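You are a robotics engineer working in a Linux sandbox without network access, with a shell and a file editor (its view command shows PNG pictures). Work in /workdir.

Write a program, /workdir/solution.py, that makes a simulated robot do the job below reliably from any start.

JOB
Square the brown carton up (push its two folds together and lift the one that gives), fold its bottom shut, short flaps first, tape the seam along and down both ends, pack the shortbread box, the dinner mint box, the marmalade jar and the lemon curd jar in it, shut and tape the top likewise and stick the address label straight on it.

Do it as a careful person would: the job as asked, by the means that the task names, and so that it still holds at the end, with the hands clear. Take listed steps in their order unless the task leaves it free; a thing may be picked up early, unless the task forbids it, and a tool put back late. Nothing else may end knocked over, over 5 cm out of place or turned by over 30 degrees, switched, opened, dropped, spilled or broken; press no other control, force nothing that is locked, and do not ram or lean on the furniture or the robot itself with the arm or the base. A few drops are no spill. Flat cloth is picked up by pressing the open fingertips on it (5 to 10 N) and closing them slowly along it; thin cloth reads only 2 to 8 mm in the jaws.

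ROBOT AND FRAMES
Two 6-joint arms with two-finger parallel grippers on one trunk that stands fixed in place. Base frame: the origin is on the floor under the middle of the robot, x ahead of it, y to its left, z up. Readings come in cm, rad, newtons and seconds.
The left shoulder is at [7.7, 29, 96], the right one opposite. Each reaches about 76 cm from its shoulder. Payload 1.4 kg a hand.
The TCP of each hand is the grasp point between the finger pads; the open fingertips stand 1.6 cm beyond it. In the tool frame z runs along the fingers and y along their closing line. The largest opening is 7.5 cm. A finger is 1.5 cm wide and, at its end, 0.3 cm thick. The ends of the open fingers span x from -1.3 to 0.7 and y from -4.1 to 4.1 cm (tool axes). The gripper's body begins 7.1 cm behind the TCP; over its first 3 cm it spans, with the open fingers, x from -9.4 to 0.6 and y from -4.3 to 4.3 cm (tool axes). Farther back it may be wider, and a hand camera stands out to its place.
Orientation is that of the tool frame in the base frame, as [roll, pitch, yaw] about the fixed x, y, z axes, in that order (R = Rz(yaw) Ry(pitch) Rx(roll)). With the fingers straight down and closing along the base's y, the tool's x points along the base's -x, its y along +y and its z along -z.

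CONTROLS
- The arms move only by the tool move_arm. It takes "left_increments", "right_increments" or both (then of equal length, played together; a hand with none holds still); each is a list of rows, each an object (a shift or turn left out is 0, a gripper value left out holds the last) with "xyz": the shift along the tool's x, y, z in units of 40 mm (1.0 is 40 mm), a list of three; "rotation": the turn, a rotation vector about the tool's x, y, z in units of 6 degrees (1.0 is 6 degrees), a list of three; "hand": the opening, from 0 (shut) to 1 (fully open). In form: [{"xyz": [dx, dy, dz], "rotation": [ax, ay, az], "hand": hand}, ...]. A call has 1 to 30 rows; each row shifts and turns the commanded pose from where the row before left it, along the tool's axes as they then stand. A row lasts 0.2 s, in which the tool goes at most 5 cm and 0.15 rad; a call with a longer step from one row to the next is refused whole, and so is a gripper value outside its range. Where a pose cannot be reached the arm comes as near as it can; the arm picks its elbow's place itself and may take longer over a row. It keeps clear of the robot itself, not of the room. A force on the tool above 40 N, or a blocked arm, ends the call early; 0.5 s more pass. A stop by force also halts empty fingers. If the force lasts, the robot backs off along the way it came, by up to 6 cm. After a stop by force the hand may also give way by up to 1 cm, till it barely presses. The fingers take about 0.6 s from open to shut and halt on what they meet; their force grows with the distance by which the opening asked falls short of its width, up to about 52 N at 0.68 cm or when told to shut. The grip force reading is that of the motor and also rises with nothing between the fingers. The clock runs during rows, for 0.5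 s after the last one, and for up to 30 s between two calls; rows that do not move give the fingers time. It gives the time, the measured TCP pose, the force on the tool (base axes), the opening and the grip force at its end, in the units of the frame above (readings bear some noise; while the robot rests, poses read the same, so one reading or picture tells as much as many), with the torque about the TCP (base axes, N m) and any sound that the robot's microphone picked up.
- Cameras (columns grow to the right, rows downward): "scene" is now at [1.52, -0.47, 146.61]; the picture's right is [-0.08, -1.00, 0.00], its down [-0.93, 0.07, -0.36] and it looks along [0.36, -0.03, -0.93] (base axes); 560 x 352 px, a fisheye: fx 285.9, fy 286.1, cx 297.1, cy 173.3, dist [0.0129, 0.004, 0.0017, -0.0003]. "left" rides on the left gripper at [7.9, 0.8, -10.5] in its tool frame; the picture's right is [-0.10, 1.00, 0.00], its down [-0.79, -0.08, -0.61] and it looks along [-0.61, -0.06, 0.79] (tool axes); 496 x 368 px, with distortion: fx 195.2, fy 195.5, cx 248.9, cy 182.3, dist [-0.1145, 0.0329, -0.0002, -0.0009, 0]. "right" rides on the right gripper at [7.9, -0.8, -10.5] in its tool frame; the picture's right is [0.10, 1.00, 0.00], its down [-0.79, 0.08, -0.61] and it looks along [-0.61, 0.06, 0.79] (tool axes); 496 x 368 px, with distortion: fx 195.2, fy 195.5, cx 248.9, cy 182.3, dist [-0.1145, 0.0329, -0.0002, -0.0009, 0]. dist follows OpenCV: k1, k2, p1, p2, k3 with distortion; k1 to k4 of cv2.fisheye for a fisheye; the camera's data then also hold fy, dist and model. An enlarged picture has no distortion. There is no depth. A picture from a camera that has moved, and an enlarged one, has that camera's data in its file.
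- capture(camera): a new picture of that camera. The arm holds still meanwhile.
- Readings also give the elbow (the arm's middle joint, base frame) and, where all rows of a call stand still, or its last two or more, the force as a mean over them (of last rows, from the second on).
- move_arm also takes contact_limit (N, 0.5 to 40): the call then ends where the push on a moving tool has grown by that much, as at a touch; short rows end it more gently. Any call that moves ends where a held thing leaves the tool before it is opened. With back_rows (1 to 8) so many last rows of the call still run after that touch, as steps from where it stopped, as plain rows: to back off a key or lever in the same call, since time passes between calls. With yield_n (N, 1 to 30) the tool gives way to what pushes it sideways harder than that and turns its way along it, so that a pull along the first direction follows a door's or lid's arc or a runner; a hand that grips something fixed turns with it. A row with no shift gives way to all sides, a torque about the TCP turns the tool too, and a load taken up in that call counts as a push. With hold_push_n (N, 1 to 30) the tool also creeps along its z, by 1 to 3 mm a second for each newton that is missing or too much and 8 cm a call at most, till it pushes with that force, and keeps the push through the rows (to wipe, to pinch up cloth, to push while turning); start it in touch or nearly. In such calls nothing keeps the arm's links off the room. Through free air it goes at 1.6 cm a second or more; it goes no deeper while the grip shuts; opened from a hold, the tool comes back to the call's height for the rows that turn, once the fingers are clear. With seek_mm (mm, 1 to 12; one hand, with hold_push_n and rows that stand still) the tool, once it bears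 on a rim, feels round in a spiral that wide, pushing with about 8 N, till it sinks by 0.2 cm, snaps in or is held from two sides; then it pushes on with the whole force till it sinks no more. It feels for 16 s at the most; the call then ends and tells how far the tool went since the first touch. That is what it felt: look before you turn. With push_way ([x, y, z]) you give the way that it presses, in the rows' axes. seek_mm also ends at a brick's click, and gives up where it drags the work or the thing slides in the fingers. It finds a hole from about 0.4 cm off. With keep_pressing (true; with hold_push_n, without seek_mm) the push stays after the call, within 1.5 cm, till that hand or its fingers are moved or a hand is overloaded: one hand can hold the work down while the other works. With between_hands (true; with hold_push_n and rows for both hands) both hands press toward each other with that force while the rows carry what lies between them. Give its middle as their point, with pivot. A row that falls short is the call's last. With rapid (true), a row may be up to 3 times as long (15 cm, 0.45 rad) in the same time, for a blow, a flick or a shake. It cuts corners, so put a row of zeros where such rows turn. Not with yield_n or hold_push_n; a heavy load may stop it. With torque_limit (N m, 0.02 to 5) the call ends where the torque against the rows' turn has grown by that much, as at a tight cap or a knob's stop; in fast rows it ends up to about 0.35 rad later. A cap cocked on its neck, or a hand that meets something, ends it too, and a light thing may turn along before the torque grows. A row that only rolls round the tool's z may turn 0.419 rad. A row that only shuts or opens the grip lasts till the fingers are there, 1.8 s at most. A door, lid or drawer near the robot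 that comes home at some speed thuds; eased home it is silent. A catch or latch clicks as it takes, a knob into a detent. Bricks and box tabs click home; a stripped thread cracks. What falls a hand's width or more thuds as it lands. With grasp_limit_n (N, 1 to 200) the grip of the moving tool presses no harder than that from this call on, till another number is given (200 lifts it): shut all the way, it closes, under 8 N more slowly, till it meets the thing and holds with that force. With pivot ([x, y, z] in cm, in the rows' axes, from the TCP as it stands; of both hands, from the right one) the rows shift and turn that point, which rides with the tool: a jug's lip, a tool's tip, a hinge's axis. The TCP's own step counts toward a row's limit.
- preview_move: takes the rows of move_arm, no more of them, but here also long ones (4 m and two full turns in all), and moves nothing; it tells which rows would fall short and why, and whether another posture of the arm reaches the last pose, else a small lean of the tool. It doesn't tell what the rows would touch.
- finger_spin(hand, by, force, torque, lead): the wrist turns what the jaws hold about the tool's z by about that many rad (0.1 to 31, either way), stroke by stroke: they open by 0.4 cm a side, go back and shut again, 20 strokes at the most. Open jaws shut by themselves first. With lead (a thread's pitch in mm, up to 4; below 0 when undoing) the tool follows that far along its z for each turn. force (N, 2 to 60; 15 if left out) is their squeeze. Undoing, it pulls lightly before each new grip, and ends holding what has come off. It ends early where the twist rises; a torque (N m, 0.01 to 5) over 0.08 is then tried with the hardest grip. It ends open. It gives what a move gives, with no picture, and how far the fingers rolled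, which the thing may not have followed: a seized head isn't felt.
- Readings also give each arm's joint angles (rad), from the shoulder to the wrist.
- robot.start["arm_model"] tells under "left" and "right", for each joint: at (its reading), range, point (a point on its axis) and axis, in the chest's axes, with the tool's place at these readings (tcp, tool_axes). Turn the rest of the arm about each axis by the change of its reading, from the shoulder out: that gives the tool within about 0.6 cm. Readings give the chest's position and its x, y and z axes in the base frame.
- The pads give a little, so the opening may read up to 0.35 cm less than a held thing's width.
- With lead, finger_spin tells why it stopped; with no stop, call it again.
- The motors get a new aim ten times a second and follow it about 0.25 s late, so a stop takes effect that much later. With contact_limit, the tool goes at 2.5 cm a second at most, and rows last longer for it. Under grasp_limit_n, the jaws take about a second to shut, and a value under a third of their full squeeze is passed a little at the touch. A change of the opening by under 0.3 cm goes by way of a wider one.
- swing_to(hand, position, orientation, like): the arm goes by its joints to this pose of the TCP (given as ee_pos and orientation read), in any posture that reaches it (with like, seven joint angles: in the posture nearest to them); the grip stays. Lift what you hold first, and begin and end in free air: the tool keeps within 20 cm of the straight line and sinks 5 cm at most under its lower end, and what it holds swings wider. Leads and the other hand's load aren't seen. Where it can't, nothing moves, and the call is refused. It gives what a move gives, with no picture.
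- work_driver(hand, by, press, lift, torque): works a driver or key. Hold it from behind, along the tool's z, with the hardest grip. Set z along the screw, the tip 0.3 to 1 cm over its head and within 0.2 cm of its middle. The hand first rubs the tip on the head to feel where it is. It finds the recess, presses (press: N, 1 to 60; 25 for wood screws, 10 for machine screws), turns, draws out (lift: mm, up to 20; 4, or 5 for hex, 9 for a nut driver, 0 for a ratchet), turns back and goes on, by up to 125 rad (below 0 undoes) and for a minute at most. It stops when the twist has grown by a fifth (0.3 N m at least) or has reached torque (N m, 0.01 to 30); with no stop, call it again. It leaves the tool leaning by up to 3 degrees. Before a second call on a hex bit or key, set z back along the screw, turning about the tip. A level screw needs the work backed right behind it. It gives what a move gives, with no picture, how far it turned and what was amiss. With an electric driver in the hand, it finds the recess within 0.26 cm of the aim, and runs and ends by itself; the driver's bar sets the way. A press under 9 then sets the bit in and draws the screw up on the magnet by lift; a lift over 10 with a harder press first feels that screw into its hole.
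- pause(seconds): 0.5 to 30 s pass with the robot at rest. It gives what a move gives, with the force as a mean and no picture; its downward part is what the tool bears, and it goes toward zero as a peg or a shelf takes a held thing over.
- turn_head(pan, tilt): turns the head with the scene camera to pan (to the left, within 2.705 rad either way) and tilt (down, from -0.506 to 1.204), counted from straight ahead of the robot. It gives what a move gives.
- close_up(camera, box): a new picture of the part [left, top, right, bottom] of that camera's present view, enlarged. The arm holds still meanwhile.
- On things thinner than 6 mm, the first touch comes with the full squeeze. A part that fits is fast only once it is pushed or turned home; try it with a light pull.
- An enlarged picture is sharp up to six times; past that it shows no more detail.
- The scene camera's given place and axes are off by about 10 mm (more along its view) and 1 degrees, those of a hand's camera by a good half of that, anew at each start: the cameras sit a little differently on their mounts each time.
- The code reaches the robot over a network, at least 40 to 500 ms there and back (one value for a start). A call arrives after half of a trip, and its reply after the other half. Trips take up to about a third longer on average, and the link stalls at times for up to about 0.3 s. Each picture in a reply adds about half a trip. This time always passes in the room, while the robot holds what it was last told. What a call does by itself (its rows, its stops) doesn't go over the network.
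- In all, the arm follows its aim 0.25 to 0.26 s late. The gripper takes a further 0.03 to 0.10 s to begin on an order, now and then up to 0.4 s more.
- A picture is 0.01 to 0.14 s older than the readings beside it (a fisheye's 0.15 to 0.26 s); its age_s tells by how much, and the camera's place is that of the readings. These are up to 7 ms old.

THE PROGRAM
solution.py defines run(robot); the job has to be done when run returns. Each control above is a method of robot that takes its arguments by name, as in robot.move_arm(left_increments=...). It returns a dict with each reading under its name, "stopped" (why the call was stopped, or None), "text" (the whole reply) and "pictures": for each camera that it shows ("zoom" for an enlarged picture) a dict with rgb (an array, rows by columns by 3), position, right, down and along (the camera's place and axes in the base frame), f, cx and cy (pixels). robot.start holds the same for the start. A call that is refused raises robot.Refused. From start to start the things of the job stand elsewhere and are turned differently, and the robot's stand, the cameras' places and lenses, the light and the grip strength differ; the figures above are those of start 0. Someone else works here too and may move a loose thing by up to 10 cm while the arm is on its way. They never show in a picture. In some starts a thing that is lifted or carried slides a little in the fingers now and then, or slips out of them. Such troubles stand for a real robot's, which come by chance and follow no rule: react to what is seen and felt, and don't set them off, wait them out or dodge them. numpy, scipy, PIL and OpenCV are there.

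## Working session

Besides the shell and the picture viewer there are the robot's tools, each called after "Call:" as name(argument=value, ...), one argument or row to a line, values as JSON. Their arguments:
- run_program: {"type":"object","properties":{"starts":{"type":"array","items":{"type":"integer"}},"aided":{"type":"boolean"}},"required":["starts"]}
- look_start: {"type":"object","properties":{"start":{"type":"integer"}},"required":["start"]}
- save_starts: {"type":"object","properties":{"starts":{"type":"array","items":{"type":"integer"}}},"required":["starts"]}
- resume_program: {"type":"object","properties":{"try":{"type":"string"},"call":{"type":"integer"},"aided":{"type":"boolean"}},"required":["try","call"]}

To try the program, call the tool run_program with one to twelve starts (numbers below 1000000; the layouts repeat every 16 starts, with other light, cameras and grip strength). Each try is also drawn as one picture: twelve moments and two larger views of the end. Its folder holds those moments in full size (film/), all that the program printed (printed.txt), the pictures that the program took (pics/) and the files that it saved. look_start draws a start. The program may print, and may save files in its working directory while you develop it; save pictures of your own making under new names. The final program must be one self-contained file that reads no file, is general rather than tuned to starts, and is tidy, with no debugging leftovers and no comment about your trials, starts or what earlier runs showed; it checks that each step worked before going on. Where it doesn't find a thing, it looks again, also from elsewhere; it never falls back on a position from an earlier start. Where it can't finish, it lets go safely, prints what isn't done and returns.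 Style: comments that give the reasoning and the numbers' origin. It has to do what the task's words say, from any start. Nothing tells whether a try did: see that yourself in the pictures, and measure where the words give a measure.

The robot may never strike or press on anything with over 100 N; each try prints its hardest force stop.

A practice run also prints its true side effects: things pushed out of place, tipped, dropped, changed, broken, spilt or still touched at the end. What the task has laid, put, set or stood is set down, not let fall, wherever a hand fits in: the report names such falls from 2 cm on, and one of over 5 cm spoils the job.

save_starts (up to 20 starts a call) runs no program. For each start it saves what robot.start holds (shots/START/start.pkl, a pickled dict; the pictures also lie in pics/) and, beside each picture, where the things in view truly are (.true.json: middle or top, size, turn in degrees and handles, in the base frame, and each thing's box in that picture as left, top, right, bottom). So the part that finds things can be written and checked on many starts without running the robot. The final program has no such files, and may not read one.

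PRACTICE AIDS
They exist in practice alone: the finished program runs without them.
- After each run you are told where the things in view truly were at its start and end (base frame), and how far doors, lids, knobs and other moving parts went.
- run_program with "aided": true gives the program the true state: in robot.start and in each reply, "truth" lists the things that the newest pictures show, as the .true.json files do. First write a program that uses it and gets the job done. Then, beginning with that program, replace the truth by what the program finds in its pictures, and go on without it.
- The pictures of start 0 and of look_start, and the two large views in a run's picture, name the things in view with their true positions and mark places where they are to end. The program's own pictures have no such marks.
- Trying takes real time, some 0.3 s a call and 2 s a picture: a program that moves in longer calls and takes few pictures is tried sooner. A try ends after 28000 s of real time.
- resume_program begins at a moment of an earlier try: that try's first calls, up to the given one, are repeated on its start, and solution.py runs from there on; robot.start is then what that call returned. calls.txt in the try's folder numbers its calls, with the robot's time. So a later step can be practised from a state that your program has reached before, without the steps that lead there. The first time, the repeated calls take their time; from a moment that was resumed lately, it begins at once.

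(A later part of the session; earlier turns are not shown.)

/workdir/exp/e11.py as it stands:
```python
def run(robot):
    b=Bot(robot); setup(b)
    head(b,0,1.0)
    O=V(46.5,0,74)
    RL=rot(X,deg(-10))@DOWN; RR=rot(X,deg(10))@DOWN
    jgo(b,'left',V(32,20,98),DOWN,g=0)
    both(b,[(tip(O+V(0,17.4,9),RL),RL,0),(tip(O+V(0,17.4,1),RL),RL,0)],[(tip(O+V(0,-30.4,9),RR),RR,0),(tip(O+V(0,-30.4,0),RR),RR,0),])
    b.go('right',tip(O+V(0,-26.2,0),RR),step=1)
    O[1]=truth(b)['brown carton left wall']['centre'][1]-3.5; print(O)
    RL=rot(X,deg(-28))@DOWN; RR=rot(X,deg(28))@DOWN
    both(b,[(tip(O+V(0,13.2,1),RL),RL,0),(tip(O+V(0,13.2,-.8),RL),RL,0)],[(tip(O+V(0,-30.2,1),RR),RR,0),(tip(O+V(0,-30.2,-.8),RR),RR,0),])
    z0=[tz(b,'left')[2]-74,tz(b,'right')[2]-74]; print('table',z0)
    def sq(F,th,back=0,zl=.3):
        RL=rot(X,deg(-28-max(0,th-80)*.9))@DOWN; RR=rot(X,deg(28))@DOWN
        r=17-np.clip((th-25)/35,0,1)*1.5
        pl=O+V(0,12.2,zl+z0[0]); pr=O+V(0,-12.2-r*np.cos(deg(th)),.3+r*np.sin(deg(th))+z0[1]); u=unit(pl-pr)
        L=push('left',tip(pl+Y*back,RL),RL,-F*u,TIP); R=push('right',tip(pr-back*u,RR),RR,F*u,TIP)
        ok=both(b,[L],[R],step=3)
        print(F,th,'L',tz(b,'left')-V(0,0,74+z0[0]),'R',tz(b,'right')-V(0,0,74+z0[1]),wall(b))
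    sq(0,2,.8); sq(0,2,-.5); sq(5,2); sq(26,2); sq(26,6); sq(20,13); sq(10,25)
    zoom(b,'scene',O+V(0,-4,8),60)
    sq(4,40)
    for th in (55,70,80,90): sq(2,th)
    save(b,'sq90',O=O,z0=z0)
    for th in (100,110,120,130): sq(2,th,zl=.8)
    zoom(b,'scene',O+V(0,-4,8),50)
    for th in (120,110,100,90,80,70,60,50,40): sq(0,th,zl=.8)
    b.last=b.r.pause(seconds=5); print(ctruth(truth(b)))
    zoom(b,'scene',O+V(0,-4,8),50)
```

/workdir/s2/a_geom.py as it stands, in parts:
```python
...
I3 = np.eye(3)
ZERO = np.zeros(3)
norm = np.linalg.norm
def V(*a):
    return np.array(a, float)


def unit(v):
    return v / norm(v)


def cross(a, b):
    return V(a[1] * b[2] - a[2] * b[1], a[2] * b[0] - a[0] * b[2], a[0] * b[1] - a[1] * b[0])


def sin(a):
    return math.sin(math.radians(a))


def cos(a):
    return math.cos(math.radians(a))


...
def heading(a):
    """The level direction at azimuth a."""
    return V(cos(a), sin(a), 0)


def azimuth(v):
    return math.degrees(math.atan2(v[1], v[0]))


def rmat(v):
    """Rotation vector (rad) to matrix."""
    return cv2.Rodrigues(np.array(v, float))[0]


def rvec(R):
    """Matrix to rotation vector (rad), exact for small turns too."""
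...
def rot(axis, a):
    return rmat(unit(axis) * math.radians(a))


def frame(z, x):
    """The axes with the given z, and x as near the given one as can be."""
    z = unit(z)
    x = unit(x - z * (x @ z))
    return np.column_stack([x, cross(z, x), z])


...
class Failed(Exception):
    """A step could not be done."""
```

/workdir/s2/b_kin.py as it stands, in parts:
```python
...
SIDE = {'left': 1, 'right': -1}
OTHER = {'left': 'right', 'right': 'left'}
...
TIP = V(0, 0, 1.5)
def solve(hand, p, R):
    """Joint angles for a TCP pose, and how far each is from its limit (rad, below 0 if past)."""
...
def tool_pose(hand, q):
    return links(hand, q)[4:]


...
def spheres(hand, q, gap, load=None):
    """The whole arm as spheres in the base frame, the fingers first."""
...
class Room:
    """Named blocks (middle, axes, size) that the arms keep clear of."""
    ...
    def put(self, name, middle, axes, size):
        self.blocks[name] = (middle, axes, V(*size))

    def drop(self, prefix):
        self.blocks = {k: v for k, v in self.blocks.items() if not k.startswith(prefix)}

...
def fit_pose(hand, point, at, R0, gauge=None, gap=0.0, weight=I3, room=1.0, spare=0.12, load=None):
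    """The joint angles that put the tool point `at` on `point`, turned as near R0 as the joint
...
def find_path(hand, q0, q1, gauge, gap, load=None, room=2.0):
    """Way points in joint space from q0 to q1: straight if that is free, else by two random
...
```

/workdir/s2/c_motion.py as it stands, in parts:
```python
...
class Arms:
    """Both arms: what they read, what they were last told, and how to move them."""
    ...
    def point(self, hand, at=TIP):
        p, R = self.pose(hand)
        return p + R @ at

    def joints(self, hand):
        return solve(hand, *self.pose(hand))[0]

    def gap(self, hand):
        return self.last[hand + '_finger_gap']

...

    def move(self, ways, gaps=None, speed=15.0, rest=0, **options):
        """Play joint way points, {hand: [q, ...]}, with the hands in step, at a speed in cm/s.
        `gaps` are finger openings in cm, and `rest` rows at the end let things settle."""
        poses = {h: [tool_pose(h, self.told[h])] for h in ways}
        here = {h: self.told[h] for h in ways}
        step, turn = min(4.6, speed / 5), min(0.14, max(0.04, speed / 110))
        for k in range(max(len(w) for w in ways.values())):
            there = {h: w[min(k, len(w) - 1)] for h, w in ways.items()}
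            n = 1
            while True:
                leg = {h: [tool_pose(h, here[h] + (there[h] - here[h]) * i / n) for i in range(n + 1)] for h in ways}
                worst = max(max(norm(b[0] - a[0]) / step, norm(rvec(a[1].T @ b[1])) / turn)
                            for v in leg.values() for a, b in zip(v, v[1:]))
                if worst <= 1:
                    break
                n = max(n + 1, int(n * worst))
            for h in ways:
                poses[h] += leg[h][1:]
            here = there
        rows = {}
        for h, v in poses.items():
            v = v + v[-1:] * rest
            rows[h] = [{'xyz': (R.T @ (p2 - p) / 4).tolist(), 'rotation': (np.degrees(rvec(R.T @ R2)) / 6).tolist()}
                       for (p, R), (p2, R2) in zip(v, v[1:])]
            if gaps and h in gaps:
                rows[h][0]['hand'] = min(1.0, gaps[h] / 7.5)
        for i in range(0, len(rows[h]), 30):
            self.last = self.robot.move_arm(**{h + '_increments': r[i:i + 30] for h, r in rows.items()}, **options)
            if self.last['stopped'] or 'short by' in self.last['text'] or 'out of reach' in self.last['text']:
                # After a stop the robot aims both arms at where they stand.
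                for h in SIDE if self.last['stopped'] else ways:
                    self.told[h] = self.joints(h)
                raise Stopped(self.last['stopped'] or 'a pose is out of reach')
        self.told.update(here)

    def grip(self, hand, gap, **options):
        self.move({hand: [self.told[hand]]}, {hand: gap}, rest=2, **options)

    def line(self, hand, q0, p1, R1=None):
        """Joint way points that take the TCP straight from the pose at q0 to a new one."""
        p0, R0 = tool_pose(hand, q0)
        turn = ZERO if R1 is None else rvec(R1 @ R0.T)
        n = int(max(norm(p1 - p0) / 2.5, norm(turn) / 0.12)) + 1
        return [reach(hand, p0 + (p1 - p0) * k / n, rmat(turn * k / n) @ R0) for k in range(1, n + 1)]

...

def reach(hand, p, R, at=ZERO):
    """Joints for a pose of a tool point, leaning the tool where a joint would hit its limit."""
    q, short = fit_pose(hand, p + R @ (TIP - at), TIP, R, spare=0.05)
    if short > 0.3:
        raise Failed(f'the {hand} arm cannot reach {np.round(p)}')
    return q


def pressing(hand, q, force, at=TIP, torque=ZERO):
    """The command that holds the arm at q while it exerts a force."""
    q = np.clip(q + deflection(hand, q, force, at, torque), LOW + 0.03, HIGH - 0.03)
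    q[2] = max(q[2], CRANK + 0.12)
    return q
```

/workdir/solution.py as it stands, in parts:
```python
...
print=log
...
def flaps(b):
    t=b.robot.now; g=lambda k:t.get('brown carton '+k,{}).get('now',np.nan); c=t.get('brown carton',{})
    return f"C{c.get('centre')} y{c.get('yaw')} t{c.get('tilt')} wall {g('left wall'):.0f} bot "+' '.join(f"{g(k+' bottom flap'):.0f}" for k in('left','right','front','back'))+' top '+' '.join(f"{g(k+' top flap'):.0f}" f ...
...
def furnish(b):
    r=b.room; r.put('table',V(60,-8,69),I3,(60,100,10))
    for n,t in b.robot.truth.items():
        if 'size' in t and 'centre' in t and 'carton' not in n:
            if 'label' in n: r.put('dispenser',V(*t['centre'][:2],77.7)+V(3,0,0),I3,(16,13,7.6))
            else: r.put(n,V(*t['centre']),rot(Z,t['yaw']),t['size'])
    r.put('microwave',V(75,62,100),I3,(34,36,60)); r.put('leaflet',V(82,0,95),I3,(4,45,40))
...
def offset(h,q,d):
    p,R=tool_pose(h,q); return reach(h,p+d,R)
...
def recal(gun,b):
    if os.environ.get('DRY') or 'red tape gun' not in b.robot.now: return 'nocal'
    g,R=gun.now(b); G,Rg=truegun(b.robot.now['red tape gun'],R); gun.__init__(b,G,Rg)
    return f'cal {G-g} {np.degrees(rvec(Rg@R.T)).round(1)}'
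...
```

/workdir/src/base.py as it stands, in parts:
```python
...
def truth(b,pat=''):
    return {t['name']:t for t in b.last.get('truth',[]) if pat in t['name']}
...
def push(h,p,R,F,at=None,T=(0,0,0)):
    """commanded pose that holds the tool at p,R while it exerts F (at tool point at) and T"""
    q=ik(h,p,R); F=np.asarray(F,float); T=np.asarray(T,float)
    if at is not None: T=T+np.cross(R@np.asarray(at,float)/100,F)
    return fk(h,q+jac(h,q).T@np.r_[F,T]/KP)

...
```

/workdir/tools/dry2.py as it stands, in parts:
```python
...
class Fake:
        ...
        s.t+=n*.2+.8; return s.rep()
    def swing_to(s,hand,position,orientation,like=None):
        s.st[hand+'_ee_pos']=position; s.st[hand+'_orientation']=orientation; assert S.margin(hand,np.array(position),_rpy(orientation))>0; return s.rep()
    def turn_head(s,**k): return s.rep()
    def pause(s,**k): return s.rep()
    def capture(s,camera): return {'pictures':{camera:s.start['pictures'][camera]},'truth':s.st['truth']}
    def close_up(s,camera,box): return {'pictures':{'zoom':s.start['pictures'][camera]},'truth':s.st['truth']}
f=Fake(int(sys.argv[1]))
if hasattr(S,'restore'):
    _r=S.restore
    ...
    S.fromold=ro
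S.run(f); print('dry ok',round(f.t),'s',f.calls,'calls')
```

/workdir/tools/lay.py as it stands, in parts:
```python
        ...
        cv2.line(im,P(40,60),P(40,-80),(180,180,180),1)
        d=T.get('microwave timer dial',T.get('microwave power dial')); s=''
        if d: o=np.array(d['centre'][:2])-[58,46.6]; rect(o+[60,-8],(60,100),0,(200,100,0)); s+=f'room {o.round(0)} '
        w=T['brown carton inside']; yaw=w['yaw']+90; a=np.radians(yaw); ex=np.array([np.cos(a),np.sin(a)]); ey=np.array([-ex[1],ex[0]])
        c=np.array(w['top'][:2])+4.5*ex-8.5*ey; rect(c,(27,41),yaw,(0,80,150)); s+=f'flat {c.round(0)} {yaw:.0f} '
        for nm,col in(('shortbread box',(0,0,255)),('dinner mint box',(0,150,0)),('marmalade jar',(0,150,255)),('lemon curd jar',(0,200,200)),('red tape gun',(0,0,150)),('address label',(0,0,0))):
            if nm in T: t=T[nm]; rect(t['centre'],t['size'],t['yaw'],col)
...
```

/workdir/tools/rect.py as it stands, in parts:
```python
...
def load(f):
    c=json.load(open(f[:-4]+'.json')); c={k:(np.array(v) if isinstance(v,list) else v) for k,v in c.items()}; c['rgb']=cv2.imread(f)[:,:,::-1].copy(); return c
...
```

```bash
cd /workdir && mkdir -p s3 && cp s2/a_geom.py s2/b_kin.py s2/c_motion.py s3/ && python3 - <<'E'
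s=open('s3/c_motion.py').read()
s=s.replace('''    def move(self, ways, gaps=None, speed=15.0, rest=0, **options):
        """Play joint way points, {hand: [q, ...]}, with the hands in step, at a speed in cm/s.
        `gaps` are finger openings in cm, and `rest` rows at the end let things settle."""
        poses = {h: [tool_pose(h, self.told[h])] for h in ways}
        here = {h: self.told[h] for h in ways}
''','''    def move(self, ways, gaps=None, speed=15.0, rest=0, **options):
        """Play joint way points, {hand: [q, ...]}, with the hands in step, at a speed in cm/s.
        `gaps` gives finger openings in cm, {way point: opening}, each set as the hands leave for
        that way point (or after the last). `rest` rows at the end let things settle."""
        poses = {h: [tool_pose(h, self.told[h])] for h in ways}
        here = {h: self.told[h] for h in ways}
        first_row = [0]
''').replace('''            here = there
        rows = {}''','''            here = there
            first_row.append(first_row[-1] + n)
        rows = {}''').replace('''            if gaps and h in gaps:
                rows[h][0]['hand'] = min(1.0, gaps[h] / 7.5)
''','''            for k, gap in (gaps or {}).items():
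                rows[h][first_row[k]]['hand'] = min(1.0, gap / 7.5)
''').replace("self.move({hand: [self.told[hand]]}, {hand: gap}, rest=2, **options)","self.move({hand: [self.told[hand]]}, {0: gap}, rest=2, **options)")
a=s.index('    def line(self'); b=s.index('def reach(')
s=s[:a]+'''    def shift(self, shifts, **options):
        """Move hands straight on, {hand: vector}, from where they stand, which lets off any push."""
        self.move({h: line(h, self.joints(h), by) for h, by in shifts.items()}, **options)

    def travel(self, goals, gap=None, touch=(), ignore=(), speed=23.0):
        """Go to postures, {hand: q}, round whatever is in the way. Fingers that are to narrow do
        so at the start; those that are to widen do so at the end."""
        def path(h, other):
            return find_path(h, self.told[h], goals[h], self.gauge(h, touch, ignore, other), self.gap(h), self.load[h])

        def go(ways):
            n = max(len(w) for w in ways.values())
            gaps = {} if gap is None else {0: min(gap, *map(self.gap, ways)), n: gap}
            self.move(ways, gaps, speed, rest=0 if gap is None else 1 + 2 * (gap > gaps[0] + 0.5))

        if len(goals) == 2:
            ways = {h: path(h, goals[OTHER[h]]) for h in goals}
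            if self.apart(ways):
                return go(ways)
        # One at a time, first the hand whose goal is further from the other arm.
        for h in sorted(goals, key=lambda h: -self.gauge(h, ignore=tuple(self.room.blocks)[1:])(
                spheres(h, goals[h], self.gap(h))).min()):
            go({h: path(h, None)})

    def apart(self, ways):
        """Whether the arms stay 3.5 cm apart when both ways are played in step."""
        for k in np.arange(0, max(len(w) for w in ways.values()), 0.1):
            a, b = (spheres(h, w[0] + (w[1] - w[0]) * (k % 1), self.gap(h), self.load[h]) for h in ways
                    for w in [([self.told[h]] + ways[h] + ways[h][-1:] * 99)[int(k):]])
            if (norm(a[:, None, :3] - b[:, :3], axis=2) - a[:, 3:] - b[:, 3]).min() < 3.5:
                return False
        return True


'''+s[b:]
s=s.replace('''def pressing(''','''def offset(hand, q, by):
    p, R = tool_pose(hand, q)
    return reach(hand, p + by, R)


def line(hand, q, by):
    """Way points that take the tool straight on from the pose at q."""
    n = int(norm(by) / 3) + 1
    return [offset(hand, q, by * k / n) for k in range(1, n + 1)]


def camera_in(way, tilt):
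    """Fingers tilted from straight down toward a level direction, the camera on that side."""
    return frame(way * sin(tilt) - Z * cos(tilt), way * cos(tilt) + Z * sin(tilt))


def camera_out(way, tilt):
    """The same with the camera on the other side."""
    return camera_in(way, tilt) @ rot(Z, 180)


def pressing(''')
open('s3/c_motion.py','w').write(s)
E
cat > s3/d_things.py <<'E'


# ---------------------------------------------------------------- the things

TABLE = 74.0
LENGTH, WIDTH, HEIGHT = 24.0, 17.0, 10.0  # the carton, between its creases
FLAP, CARD = 8.5, 0.3
PANELS = ('left', 'right', 'far', 'near')
SHUT = dict.fromkeys(PANELS, 90.0)
LYING, ON_FLAPS, ON_BOTTOM = TABLE + 8.8, TABLE + 13.6, TABLE + 5.3  # height of its middle


class Carton:
    """The carton as a tube with a middle, a long axis u (toward its left end) and an axis n toward
    the flaps being worked on. `angle` is that of its corners (0 flat, 90 square). `flaps` are the
    angles of the four flaps at n (0 in line with their walls, 90 shut); `taped` says whether
    those at the other end are shut."""

    def __init__(self, mid, u, n, angle=90.0, flaps=None, taped=False):
        self.mid, self.u, self.n, self.angle, self.taped = mid, u, n, angle, taped
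        self.flaps = flaps or dict.fromkeys(PANELS, 0.0)
        self.w = cross(u, n)
        self.across = self.w * sin(angle) - u * cos(angle)  # along the end walls
        self.axes = np.column_stack([u, -self.w, n])

    def but(self, **changes):
        now = {k: getattr(self, k) for k in ('mid', 'u', 'n', 'angle', 'taped')}
        flaps = {k: changes.pop(k, a) for k, a in self.flaps.items()}
        return Carton(**{**now, 'flaps': flaps, **changes})

    def turned(self, R, mid):
        return self.but(mid=mid, u=R @ self.u, n=R @ self.n)

    def at(self, u=0.0, w=0.0, z=0.0):
        """A point counted from the middle of the rim."""
        return self.mid + self.u * u + self.w * w + self.n * (HEIGHT / 2 + z)

    def wall(self, k):
        """Middle, outward normal and length of a wall."""
        s = 1 if k in ('left', 'far') else -1
        if k in SIDE:
            return self.mid + s * self.u * LENGTH / 2, s * cross(self.n, self.across), WIDTH
        return self.mid + s * self.across * WIDTH / 2, s * self.w, LENGTH

    def out(self, k):
        return self.wall(k)[1]

    def flap(self, k, a):
        """Hinge, direction and outward normal of a flap at angle a. The long flaps hinge 0.4 cm
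        higher, so that they lie on the short ones."""
        mid, out, _ = self.wall(k)
        hinge = mid + self.n * (HEIGHT / 2 + (0 if k in SIDE else 0.4))
        return hinge, self.n * cos(a) - out * sin(a), out * cos(a) + self.n * sin(a)

    def blocks(self):
        """Walls and flaps as thin blocks."""
        found = {}
        for k in PANELS:
            mid, out, length = self.wall(k)
            side, under = cross(self.n, out), 0 if self.taped else FLAP
            found['box wall ' + k] = (mid + out * CARD / 2 - self.n * under / 2, np.column_stack([self.n, side, -out]),
                                      V(HEIGHT + under + 0.3, length + CARD, CARD))
            hinge, along, normal = self.flap(k, self.flaps[k])
            found['box flap ' + k] = (hinge + along * FLAP / 2 + normal * CARD / 2,
                                      np.column_stack([along, side, -normal]),
                                      V(FLAP, length - (0.6 if k in SIDE else 0), CARD))
        if self.taped:
            found['box floor'] = (self.mid - self.n * HEIGHT / 2, self.axes, V(LENGTH, WIDTH, 0.6))
        return found

    def corners(self):
        return np.vstack([corners(*block) for block in self.blocks().values()])


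def corners(mid, axes, size):
    return mid + (np.array([(i, j, k) for i in (-1, 1) for j in (-1, 1) for k in (-1, 1)]) * size / 2) @ axes.T


GOODS = {'shortbread box': V(11, 5, 3.6), 'dinner mint box': V(9, 4.5, 3),
         'marmalade jar': V(5.2, 5.2, 6), 'lemon curd jar': V(5.2, 5.2, 6)}

# The tape gun's frame has its origin in the roller, x from the handle toward the roller, y toward
# the side of the tape roll, and z up as it lies on its side. Spheres are (x, y, z, radius).
GUN_Z, ROLLER_R, GUN_WEIGHT, GUN_MASS_AT = TABLE + 2.9, 1.25, 4.4, V(-9.6, 4.5, 0)
GUN_MIDDLE, GUN_GRIP = V(-14.1, 5, 0), V(-21, 3.3, -0.5)
GUN = np.array([(0, 0, z, ROLLER_R) for z in (-1.5, 0, 1.5)] + [(-1.7, 2.2, z, 0.5) for z in (-2, 0, 2)]
               + [(-10.6 + 3.2 * cos(a), 5.7 + 3.2 * sin(a), 0, 2.7) for a in range(0, 360, 45)]
               + [(x, 3.3, 0, 1.4) for x in (-18, -21, -24, -26.5, -28.2)]
               + [(x, 0, -2.5, 0.4) for x in (-4, -8, -12, -16)])


def gun_blocks(roller, R):
    return {'gun body': (roller + R @ V(-7.5, 5, 0), R, V(17.5, 12.5, 5.8)),
            'gun handle': (roller + R @ V(-23, 3.3, 0), R, V(13, 3, 3))}


def carried(balls, origin, R):
    return np.c_[origin + balls[:, :3] @ R.T, balls[:, 3]]
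E
cat > s3/f_job.py <<'E'


# ---------------------------------------------------------------- the job

class Job:
    def __init__(self, robot):
        self.b = Arms(robot)
        self.room = self.b.room
        self.eye = Eye(self.b)
        self.c = None

    def place_carton(self, c):
        self.c = c
        self.room.drop('box')
        self.room.blocks.update(c.blocks())

    def see_carton(self, guess=None):
        self.place_carton(self.eye.carton(guess or self.c))
        return self.c

    def rest(self, hands=SIDE):
        """Hands up and to the sides, out of the head camera's view of the work."""
        self.b.travel({h: reach(h, V(30, 42 * SIDE[h], 102), camera_out(X, 35)) for h in hands}, 0)

    def survey(self):
        self.eye.table()
        self.place_carton(self.eye.flat_carton())
        self.eye.things()

    # ------------------------------------------------------------ squaring up

    def square(self):
        """Squeeze the flat carton's two folds between the fingertips and lift the right one along
        its arc. A crease gives back about 60 degrees, so the tube is bent on to 150."""
        b, c = self.b, self.c
        u = c.u
        fold = c.mid + u * LENGTH / 2 - c.across * WIDTH / 2 + u * 0.2
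        fold[2] = TABLE + 0.3
        ends = {'left': fold, 'right': fold - u * (LENGTH + 0.4) + c.across * WIDTH}

        def pose(h, p, tilt=28):
            # The shut fingers are a wedge of 17 degrees a side, so at 28 only their tip meets the card.
            return fit_pose(h, p, TIP, rot(c.n, SIDE[h] * tilt) @ frame(-Z, c.n))[0]

        b.travel({h: pose(h, p + SIDE[h] * u * 1.6 + Z * 5) for h, p in ends.items()}, 0)
        floor = dict.fromkeys(SIDE, 0.0)
        if c.angle < 10:
            # The folds are under 1 cm thick: feel the table beside them.
            b.move({h: [pose(h, V(*p[:2], TABLE - 1.2) + SIDE[h] * u * 1.6)] for h, p in ends.items()}, speed=8)
            floor = {h: b.point(h)[2] - TABLE for h in SIDE}
            ends['right'][2] = TABLE + 0.6
        ends = {h: p + Z * floor[h] for h, p in ends.items()}
        b.move({h: [pose(h, p + SIDE[h] * u * 1.2), pressing(h, pose(h, p), -SIDE[h] * u * 5)]
                for h, p in ends.items()}, speed=8)
        slid = sum(b.point(h) - p for h, p in ends.items()) @ u / 2
        span = (b.point('left') - b.point('right') - ends['left'] + ends['right']) @ u
        note('squeeze', floor, slid, span)
        fold = fold + u * slid
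        # The bottom is slid 12 cm to the right on the way, so that the leaning tube stays over
        # the patch of table that the flat carton covered.
        room = 12 if c.angle < 10 else 0

        def stroke(a, squeeze, left=True):
            base = fold - u * min(room, WIDTH * (1 - cos(a)))
            wall = Z * sin(a) - u * cos(a)
            low = base + Z * (floor['left'] + np.interp(a, (80, 100), (0, 0.5))) + u * span / 2
            high = base - u * (LENGTH + 0.4 + span / 2) + Z * floor['right'] + wall * np.interp(
                a, (25, 75, 100), (17, 15.5, 13))
            way = unit(low - high)
            # Past upright the right finger also bears down along the wall, to hold the tube still.
            down = -wall * np.interp(a, (90, 115), (0, 2.5)) if squeeze else ZERO
            if not left:
                way = cross(c.n, wall) * np.sign(cross(c.n, wall) @ u)
            q = {'right': pressing('right', pose('right', high), way * squeeze + down)}
            if left:
                q['left'] = pressing('left', pose('left', low, max(28, a - 66)), -way * squeeze)
            return q

        def play(keys, left=True, **options):
            poses = [stroke(a, f, left) for a, f in keys]
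            b.move({h: [q[h] for q in poses] for h in poses[0]}, **options)
            note(keys[-1], b.point('left') - fold, b.point('right') - fold, state(b))

        if c.angle < 10:
            # Nearly flat, the squeeze has almost no leverage: it takes 26 N for the friction to lift the fold.
            play([(2, 26)], speed=10)
            play([(6, 26), (13, 20), (25, 10)], speed=6)
            if b.point('right')[2] - floor['right'] < TABLE + 4:
                raise Failed('the fold did not rise')
        play([(a, 4 if a < 50 else 2.5) for a in (40, 55, 70, 85, 100, 118) if a > c.angle], speed=10)
        b.move({'right': [stroke(118, 3, False)['right']]})
        b.shift({'left': -b.pose('left')[1][:, 2] * 20}, speed=20)
        note(state(b))
        play([(130, 3), (140, 3), (148, 3)], False, speed=8, rest=10)
        play([(a, 0) for a in (135, 120, 105, 90, 75)], False, speed=10)
        b.shift({'right': -u * 4 + Z * 8})
        base = fold - u * (room + 0.2 + LENGTH / 2)
        self.see_carton(c.but(mid=V(*base[:2], LYING), angle=88))

    # ------------------------------------------------------------ carrying between both hands

    def clamp_poses(self, hand, keys, shift):
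        """Postures that keep two open fingertips on an end wall through a row of carton poses.
        The hand may lean about the line through the tips, but not twist on the wall."""
        gauge = self.room.gauge(ignore=['box'])
        first, best = keys[0], (-9, None)
        for kind, tilts in ((camera_out, (58, 65, 72, 80)), (camera_in, (48, 42, 55, 65, 75))):
            for twist in range(-80, 81, 5):
                worst, found = 9, []
                for c in keys:
                    turn = c.axes @ first.axes.T @ rot(first.u, twist)
                    tips = c.mid + SIDE[hand] * c.u * (LENGTH / 2 + CARD) + c.n * shift
                    options = []
                    for i, tilt in enumerate(tilts):
                        R = turn @ kind(-SIDE[hand] * first.u, tilt)
                        q, slack = solve(hand, tips - R @ TIP, R)
                        spare = min(slack.min(), 0.25)
                        if spare > max(best[0], 0):
                            spare = min(spare, gauge(spheres(hand, q, 7.5)).min() / 10)
                        options.append((spare - 0.005 * i, i, q))
                    spare, _, q = max(options)
                    worst = min(worst, spare - abs(twist) * 0.0003)
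                    found.append(q)
                    if worst < best[0]:
                        break
                else:
                    best = (worst, found)
        return best

    def way(self, goal, lift):
        """Carton poses from here to the goal, its lowest corner `lift` above the table in between."""
        c = self.c.but(angle=90)
        turn = rvec(goal.axes @ c.axes.T)
        n = max(2, int(max(norm(turn) / 0.27, norm(goal.mid - c.mid) / 5)) + 1)
        keys = [c.turned(rmat(turn * k / n), c.mid + (goal.mid - c.mid) * k / n) for k in range(n + 1)]
        if lift:
            keys = [c] + [k.but(mid=k.mid + Z * (TABLE + lift - k.corners()[:, 2].min())) for k in keys] + keys[-1:]
        return keys

    def carry(self, goals, lift, squeeze=10.0):
        """Take the carton between both hands to the first of the goals that the arms can manage."""
        b, best = self.b, None
        shift = 1.5 if self.c.mid[2] < TABLE + 6 and not lift else 0.0
        for goal in goals[:14]:
            keys = self.way(goal, lift)
            plan = {h: self.clamp_poses(h, keys[::-1][:1] and keys, shift) for h in SIDE}
            spare = min(p[0] for p in plan.values())
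            note('carry', goal.mid, round(azimuth(goal.u)), [round(p[0], 2) for p in plan.values()])
            if best is None or spare > best[0]:
                best = (spare, keys, {h: p[1] for h, p in plan.items()})
            if spare > 0.1:
                break
        if best is None or best[0] < -0.05:
            raise Failed('the arms cannot turn the carton anywhere on the free table')
        _, keys, q = best
        wide = 2.5 + abs(cos(self.c.angle)) * WIDTH / 2
        b.travel({h: offset(h, q[h][0], SIDE[h] * keys[0].u * wide) for h in SIDE}, 7.5)
        pressed = {h: [pressing(h, p, -SIDE[h] * c.u * squeeze) for p, c in zip(q[h], keys)] for h in SIDE}
        b.move({h: pressed[h][:1] for h in SIDE}, speed=7, rest=1)
        note('clamped', [b.point(h) - keys[0].mid for h in SIDE], state(b))
        b.move({h: pressed[h][1:] for h in SIDE}, speed=9)
        c = keys[-1]
        note('carried', [b.point(h) - c.mid for h in SIDE], state(b))
        held = (b.point('left') + b.point('right')) / 2 - c.n * shift
        if lift:
            b.move({h: [pressing(h, q[h][-1], -SIDE[h] * c.u * squeeze - Z * 3)] for h in SIDE}, speed=6)
        b.move({h: [q[h][-1], offset(h, q[h][-1], SIDE[h] * c.u * 3.5)] for h in SIDE}, speed=7)
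        self.place_carton(c.but(mid=V(*held[:2], c.mid[2])))

    def spots(self, c, ideal, margin=2.0):
        """The carton posed like c on free patches of the table, nearest the ideal place first."""
        hull = cv2.convexHull(np.float32(c.corners()[:, :2] - c.mid[:2]))[:, 0]
        rim = np.vstack([np.linspace(a, b, 8) for a, b in zip(hull, np.roll(hull, 1, 0))])
        body = np.vstack([np.c_[rim * k, np.full(len(rim), z), np.zeros(len(rim))]
                          for k in (1, 0.5) for z in (TABLE + 2, TABLE + 7.5)])
        gauge, found = self.room.gauge(ignore=['box', 'table']), []
        for x in np.arange(28, 56, 2.0):
            for y in np.arange(-30, 6, 3.0):
                if x + hull[:, 0].min() > self.eye.front - 1 and gauge(body + (x, y, 0, 0)).min() > margin:
                    found.append(c.but(mid=V(x, y, c.mid[2])))
        return sorted(found, key=lambda k: norm((k.mid[:2] - ideal) * (1.5, 1)))

    def quarter_turn(self, height):
        """Turn the carton a quarter about its long axis, its near side going up."""
        c = self.c.but(angle=90)
        goal = c.turned(rot(Z, 88 - azimuth(c.u)) @ rot(c.u, 90), V(0, 0, height))
        self.carry(self.spots(goal, V(36, -8)), 2.0)

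    def to_work(self):
        c = self.c.but(angle=90)
        self.carry(self.spots(c.turned(rot(Z, 122 - azimuth(c.u)), c.mid), V(41, -12)), 0)
E
cat > s3/dev.py <<'E'


# ---------------------------------------------------------------- dev only
import pickle, builtins, glob, time, os, json
np.set_printoptions(precision=1,suppress=True,linewidth=220,legacy='1.25')
_LOG=None
def note(*a):
    global _LOG
    if _LOG is None: _LOG=open('log.txt','w')
    builtins.print(*[round(x,2) if isinstance(x,float) else x for x in a],file=_LOG,flush=True)
class Count:
    def __init__(s,r): s._r=r; s.calls=0; s.start=r.start; s.Refused=r.Refused; s.truth={t['name']:t for t in r.start.get('truth',[])}; s.now=dict(s.truth); s.shots=[]
    def __getattr__(s,k):
        if k.startswith('_'): raise AttributeError(k)
        f=getattr(s._r,k)
        def g(**a):
            s.calls+=1; r=f(**a)
            if 'truth' in r: s.now={t['name']:t for t in r['truth']}; s.truth.update(s.now)
            if r.get('stopped'): note('STOP',s.calls,r['stopped'][:110])
            if r.get('heard'): note('  heard',s.calls,r['heard'])
            for l in r.get('text','').split('\n'):
                if 'short by' in l or 'out of reach' in l: note('  !!',s.calls,l[:250])
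            return r
        return g
def _dump(o): return {k:(('obj',type(x).__name__,_dump(x)) if type(x).__module__==__name__ and not isinstance(x,Count) and k!='b' else _plain(x)) for k,x in o.__dict__.items() if k not in('robot','b','room','eye')}
def _plain(x): return x
def _load(o,d):
    for k,x in d.items():
        if isinstance(x,tuple) and len(x)==3 and isinstance(x[0],str) and x[0]=='obj': v=globals()[x[1]].__new__(globals()[x[1]]); _load(v,x[2]); x=v
        o.__dict__[k]=x
def save(j,name):
    r=j.b.robot; pickle.dump((r.calls,r.truth,r.now,_dump(j),_dump(j.b),_dump(j.eye),j.room.blocks),open(f'ck_{name}.pkl','wb')); note('== ckpt',name,'call',r.calls,'t',j.b.last['time'])
def restore(robot,run,name):
    n,tr,now,dj,db,de,bl=pickle.load(open(glob.glob(f'/workdir/runs/{run}*/ck_{name}.pkl')[0],'rb'))
    r=Count(robot); r.calls=n; r.truth=tr; r.now=now
    if os.environ.get('DRY'): robot.st=dict(db['last'])
    r.start=db['last']; j=Job(r); _load(j,dj); _load(j.b,db); _load(j.eye,de); j.room.blocks=bl; return j
def state(b):
    t=b.robot.now; g=lambda k:t.get('brown carton '+k,{}).get('now',np.nan); c=t.get('brown carton',{})
    return f"| C{c.get('centre')} y{c.get('yaw')} t{c.get('tilt')} wall {g('left wall'):.0f} bot "+' '.join(f"{g(k+' bottom flap'):.0f}" for k in('left','right','front','back'))+' top '+' '.join(f"{g(k+' top flap'):.0f}" for k in('left','right','front','back'))
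def whois(b,h,q,gap,**k):
    s=spheres(h,q,gap,b.load[h]); best=[]
    for n in b.room.blocks:
        if n.startswith(tuple(k.get('ignore',()))): continue
        r=Room(); r.blocks={n:b.room.blocks[n]}; d=r.gauge(k.get('touch',()))(s); best.append((round(d.min(),1),n,int(d.argmin())))
    o=OTHER[h]; t=spheres(o,k.get('other',b.joints(o)),b.gap(o),b.load[o]); d=norm(s[:,None,:3]-t[:,:3],axis=2)-t[:,3]-s[:,3:]
    best.append((round(d.min(),1),'arm',int(np.unravel_index(d.argmin(),d.shape)[0])))
    return sorted(best,key=lambda x:x[0])[:2]
def dproject(c,P):
    d=np.atleast_2d(P)-c['position']; x,y,z=d@c['right'],d@c['down'],d@c['along']; k=c.get('dist')
    r=np.hypot(x,y)+1e-12; t=np.arctan2(r,z); s=t*(1+k[0]*t**2+k[1]*t**4+k[2]*t**6+k[3]*t**8)/r
    return np.column_stack([c['cx']+c['f']*x*s,c['cy']+c['fy']*y*s])[0]
E
cat > s3/e_truth.py <<'E'
DRY=bool(os.environ.get('DRY'))
class Eye:
    def __init__(s,b): s.b=b; s.room=b.room; s.goods={}
    def snap(s,tag,P=None,size=50,camera='scene'):
        r=s.b.robot
        if P is None: pic=r.capture(camera=camera)['pictures'][camera]
        else:
            c=s.scene; u,v=dproject(c,np.asarray(P,float)); w=size/2/norm(P-c['position'])*c['f']; H,W=c['rgb'].shape[:2]
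            pic=r.close_up(camera='scene',box=[int(max(0,u-w)),int(max(0,v-w)),int(min(W,u+w)),int(min(H,v+w))])['pictures']['zoom']
        if not DRY: pickle.dump((pic,r.now,{k:v for k,v in s.b.last.items() if k not in('pictures','truth')},s.room.blocks),open(f'shot_{r.calls:03d}_{tag}.pkl','wb'))
        return pic
    def table(s):
        s.b.last=s.b.robot.turn_head(pan=-.15,tilt=1.1); s.scene=s.snap('all'); t=s.b.robot.truth
        d=t.get('microwave timer dial',t.get('microwave power dial')); o=V(d['centre'][0]-58,d['centre'][1]-46.6,0); r=s.room; s.front=30+o[0]
        r.put('table',o+V(60,-9,69),I3,(60,102,10)); r.put('wall',o+V(50,-66,100),I3,(110,10,100)); r.put('wall 2',o+V(75,62,100),I3,(34,36,60)); r.put('wall 3',o+V(84,0,95),I3,(8,100,60)); s.o=o
    def flat_carton(s):
        w=s.b.robot.truth['brown carton inside']; n=-heading(w['yaw']+90); u=cross(n,Z)
        return Carton(V(*w['top'][:2],TABLE+.6)-4.5*n-8.5*u,u,n,2.)
    def things(s):
        T=s.b.robot.truth
        for n,size in GOODS.items():
            t=T[n]; s.room.put(n,V(*t['centre']),rot(Z,t['yaw']),size)
        t=T['address label']; R=rot(Z,t['yaw']+90); s.room.put('dispenser',V(*t['centre'][:2],77.7)+R@V(2,0,0),R,(15,13,7.6))
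        if 'red tape gun' not in T: T['red tape gun']={'centre':s.o+V(51.4,-41.6,76.9),'yaw':10}
        s.room.blocks.update(gun_blocks(*s.gun()))
    def gun(s):
        t=s.b.robot.truth['red tape gun']; R=rot(Z,t['yaw']); return V(*t['centre'])-R@GUN_MIDDLE,R
    def carton(s,g):
        s.snap('carton',g.mid,52)
        if DRY: return g
        T=s.b.robot.now; nm={'left':'brown carton left wall','right':'brown carton right wall','A':'brown carton','B':'brown carton back wall'}
        P={k:V(*T[n]['centre']) for k,n in nm.items() if n in T}
        a=T.get(nm['left'],T.get(nm['right'],{})).get('now',180-T.get(nm['B'],{}).get('now',90))
        def make(v): return g.turned(rot(Z,v[2]),g.mid+V(v[0],v[1],v[3])).but(angle=a if not g.taped else 90.)
        def f(v):
            c=make(v); W=[c.wall(k)[0]+c.out(k)*.17 for k in PANELS]
            return np.concatenate([min((w-p for w in (W[:2] if k in SIDE else W[2:])),key=norm) for k,p in P.items()]+[v*.003])
        r=least_squares(f,np.zeros(4)); c=make(r.x); end='top' if g.taped else 'bottom'
        for k in PANELS:
            h=c.flap(k,0)[0]; cand=[t for n,t in T.items() if end+' flap' in n and norm(V(*t['pivot'])-h)<3]
            if cand: c.flaps[k]=cand[0]['now']
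        note('  see',c.mid,round(azimuth(c.u),1),round(a),'off',r.x,'res',round(np.abs(r.fun).max(),2),len(P),[round(x) for x in c.flaps.values()]); return c
E
cat > s3/run.py <<'E'
def run(robot):
    j=Job(Count(robot)); j.survey(); j.square(); save(j,'square')
    j.quarter_turn(ON_FLAPS); j.see_carton(); save(j,'stand')
    j.to_work(); j.see_carton(); save(j,'work')
E
cat > tools/mk3.sh <<'E'
#!/bin/bash
cd /workdir; cat s3/a_geom.py s3/b_kin.py s3/c_motion.py s3/d_things.py s3/dev.py s3/${EYE:-e_truth}.py s3/f_job.py s3/g_*.py s3/run.py 2>/dev/null > solution.py; python3 -m py_compile solution.py
E
chmod +x tools/mk3.sh; python3 - <<'E'
s=open('/workdir/tools/dry2.py').read()
a=s.index("if hasattr(S,'restore')"); b=s.index('S.run(f)')
open('/workdir/tools/dry3.py','w').write(s[:a]+s[b:])
E
tools/mk3.sh; time python3 tools/dry3.py 0; cut -c1-120 tmp/log.txt
```

```text
dry ok 57 s 21 calls
squeeze {'left': -1.1999999999999886, 'right': -1.1999999999999744} 0.05 -4.93
(2, 26) [ -1.9 -14.3   5.4] [ -2.5 -27.2   4.2] | CNone yNone tNone wall 2 bot 0 -0 0 0 top 0 nan nan nan
(25, 10) [ 0.  -9.2  1.8] [ -0.8 -34.4   6.8] | CNone yNone tNone wall 2 bot 0 -0 0 0 top 0 nan nan nan
(118, 2.5) [  0.1 -15.5   0.7] [ -0.2 -28.1   9. ] | CNone yNone tNone wall 2 bot 0 -0 0 0 top 0 nan nan nan
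| CNone yNone tNone wall 2 bot 0 -0 0 0 top 0 nan nan nan
(148, 3) [ 0.2  0.8 12.3] [ -0.4 -23.9   4.1] | CNone yNone tNone wall 2 bot 0 -0 0 0 top 0 nan nan nan
(75, 0) [ 0.2  0.8 12.3] [ -0.  -37.9  13.8] | CNone yNone tNone wall 2 bot 0 -0 0 0 top 0 nan nan nan
== ckpt square call 14 t 28.6
carry [40.  -9.  87.6] 88 [0.23, 0.12]
clamped [array([-2.4,  8.2,  2.5]), array([-2.3, -9.1,  0.3])] | CNone yNone tNone wall 2 bot 0 -0 0 0 top 0 nan nan nan
carried [array([0. , 9.2, 1.8]), array([ -0.5, -10.1,   1.3])] | CNone yNone tNone wall 2 bot 0 -0 0 0 top 0 nan nan nan
== ckpt stand call 20 t 47.0
carry [ 44.  -12.   87.6] 122 [0.25, 0.23]
clamped [array([-0.5,  9.1,  2.4]), array([ -2. , -10.1,   0.9])] | CNone yNone tNone wall 2 bot 0 -0 0 0 top 0 nan nan 
carried [array([-4.3,  7.3,  5.4]), array([ 4.3, -7.5,  0.9])] | CNone yNone tNone wall 2 bot 0 -0 0 0 top 0 nan nan nan
== ckpt work call 25 t 56.6
real	0m3.101s
user	0m2.997s
sys	0m0.101s
```

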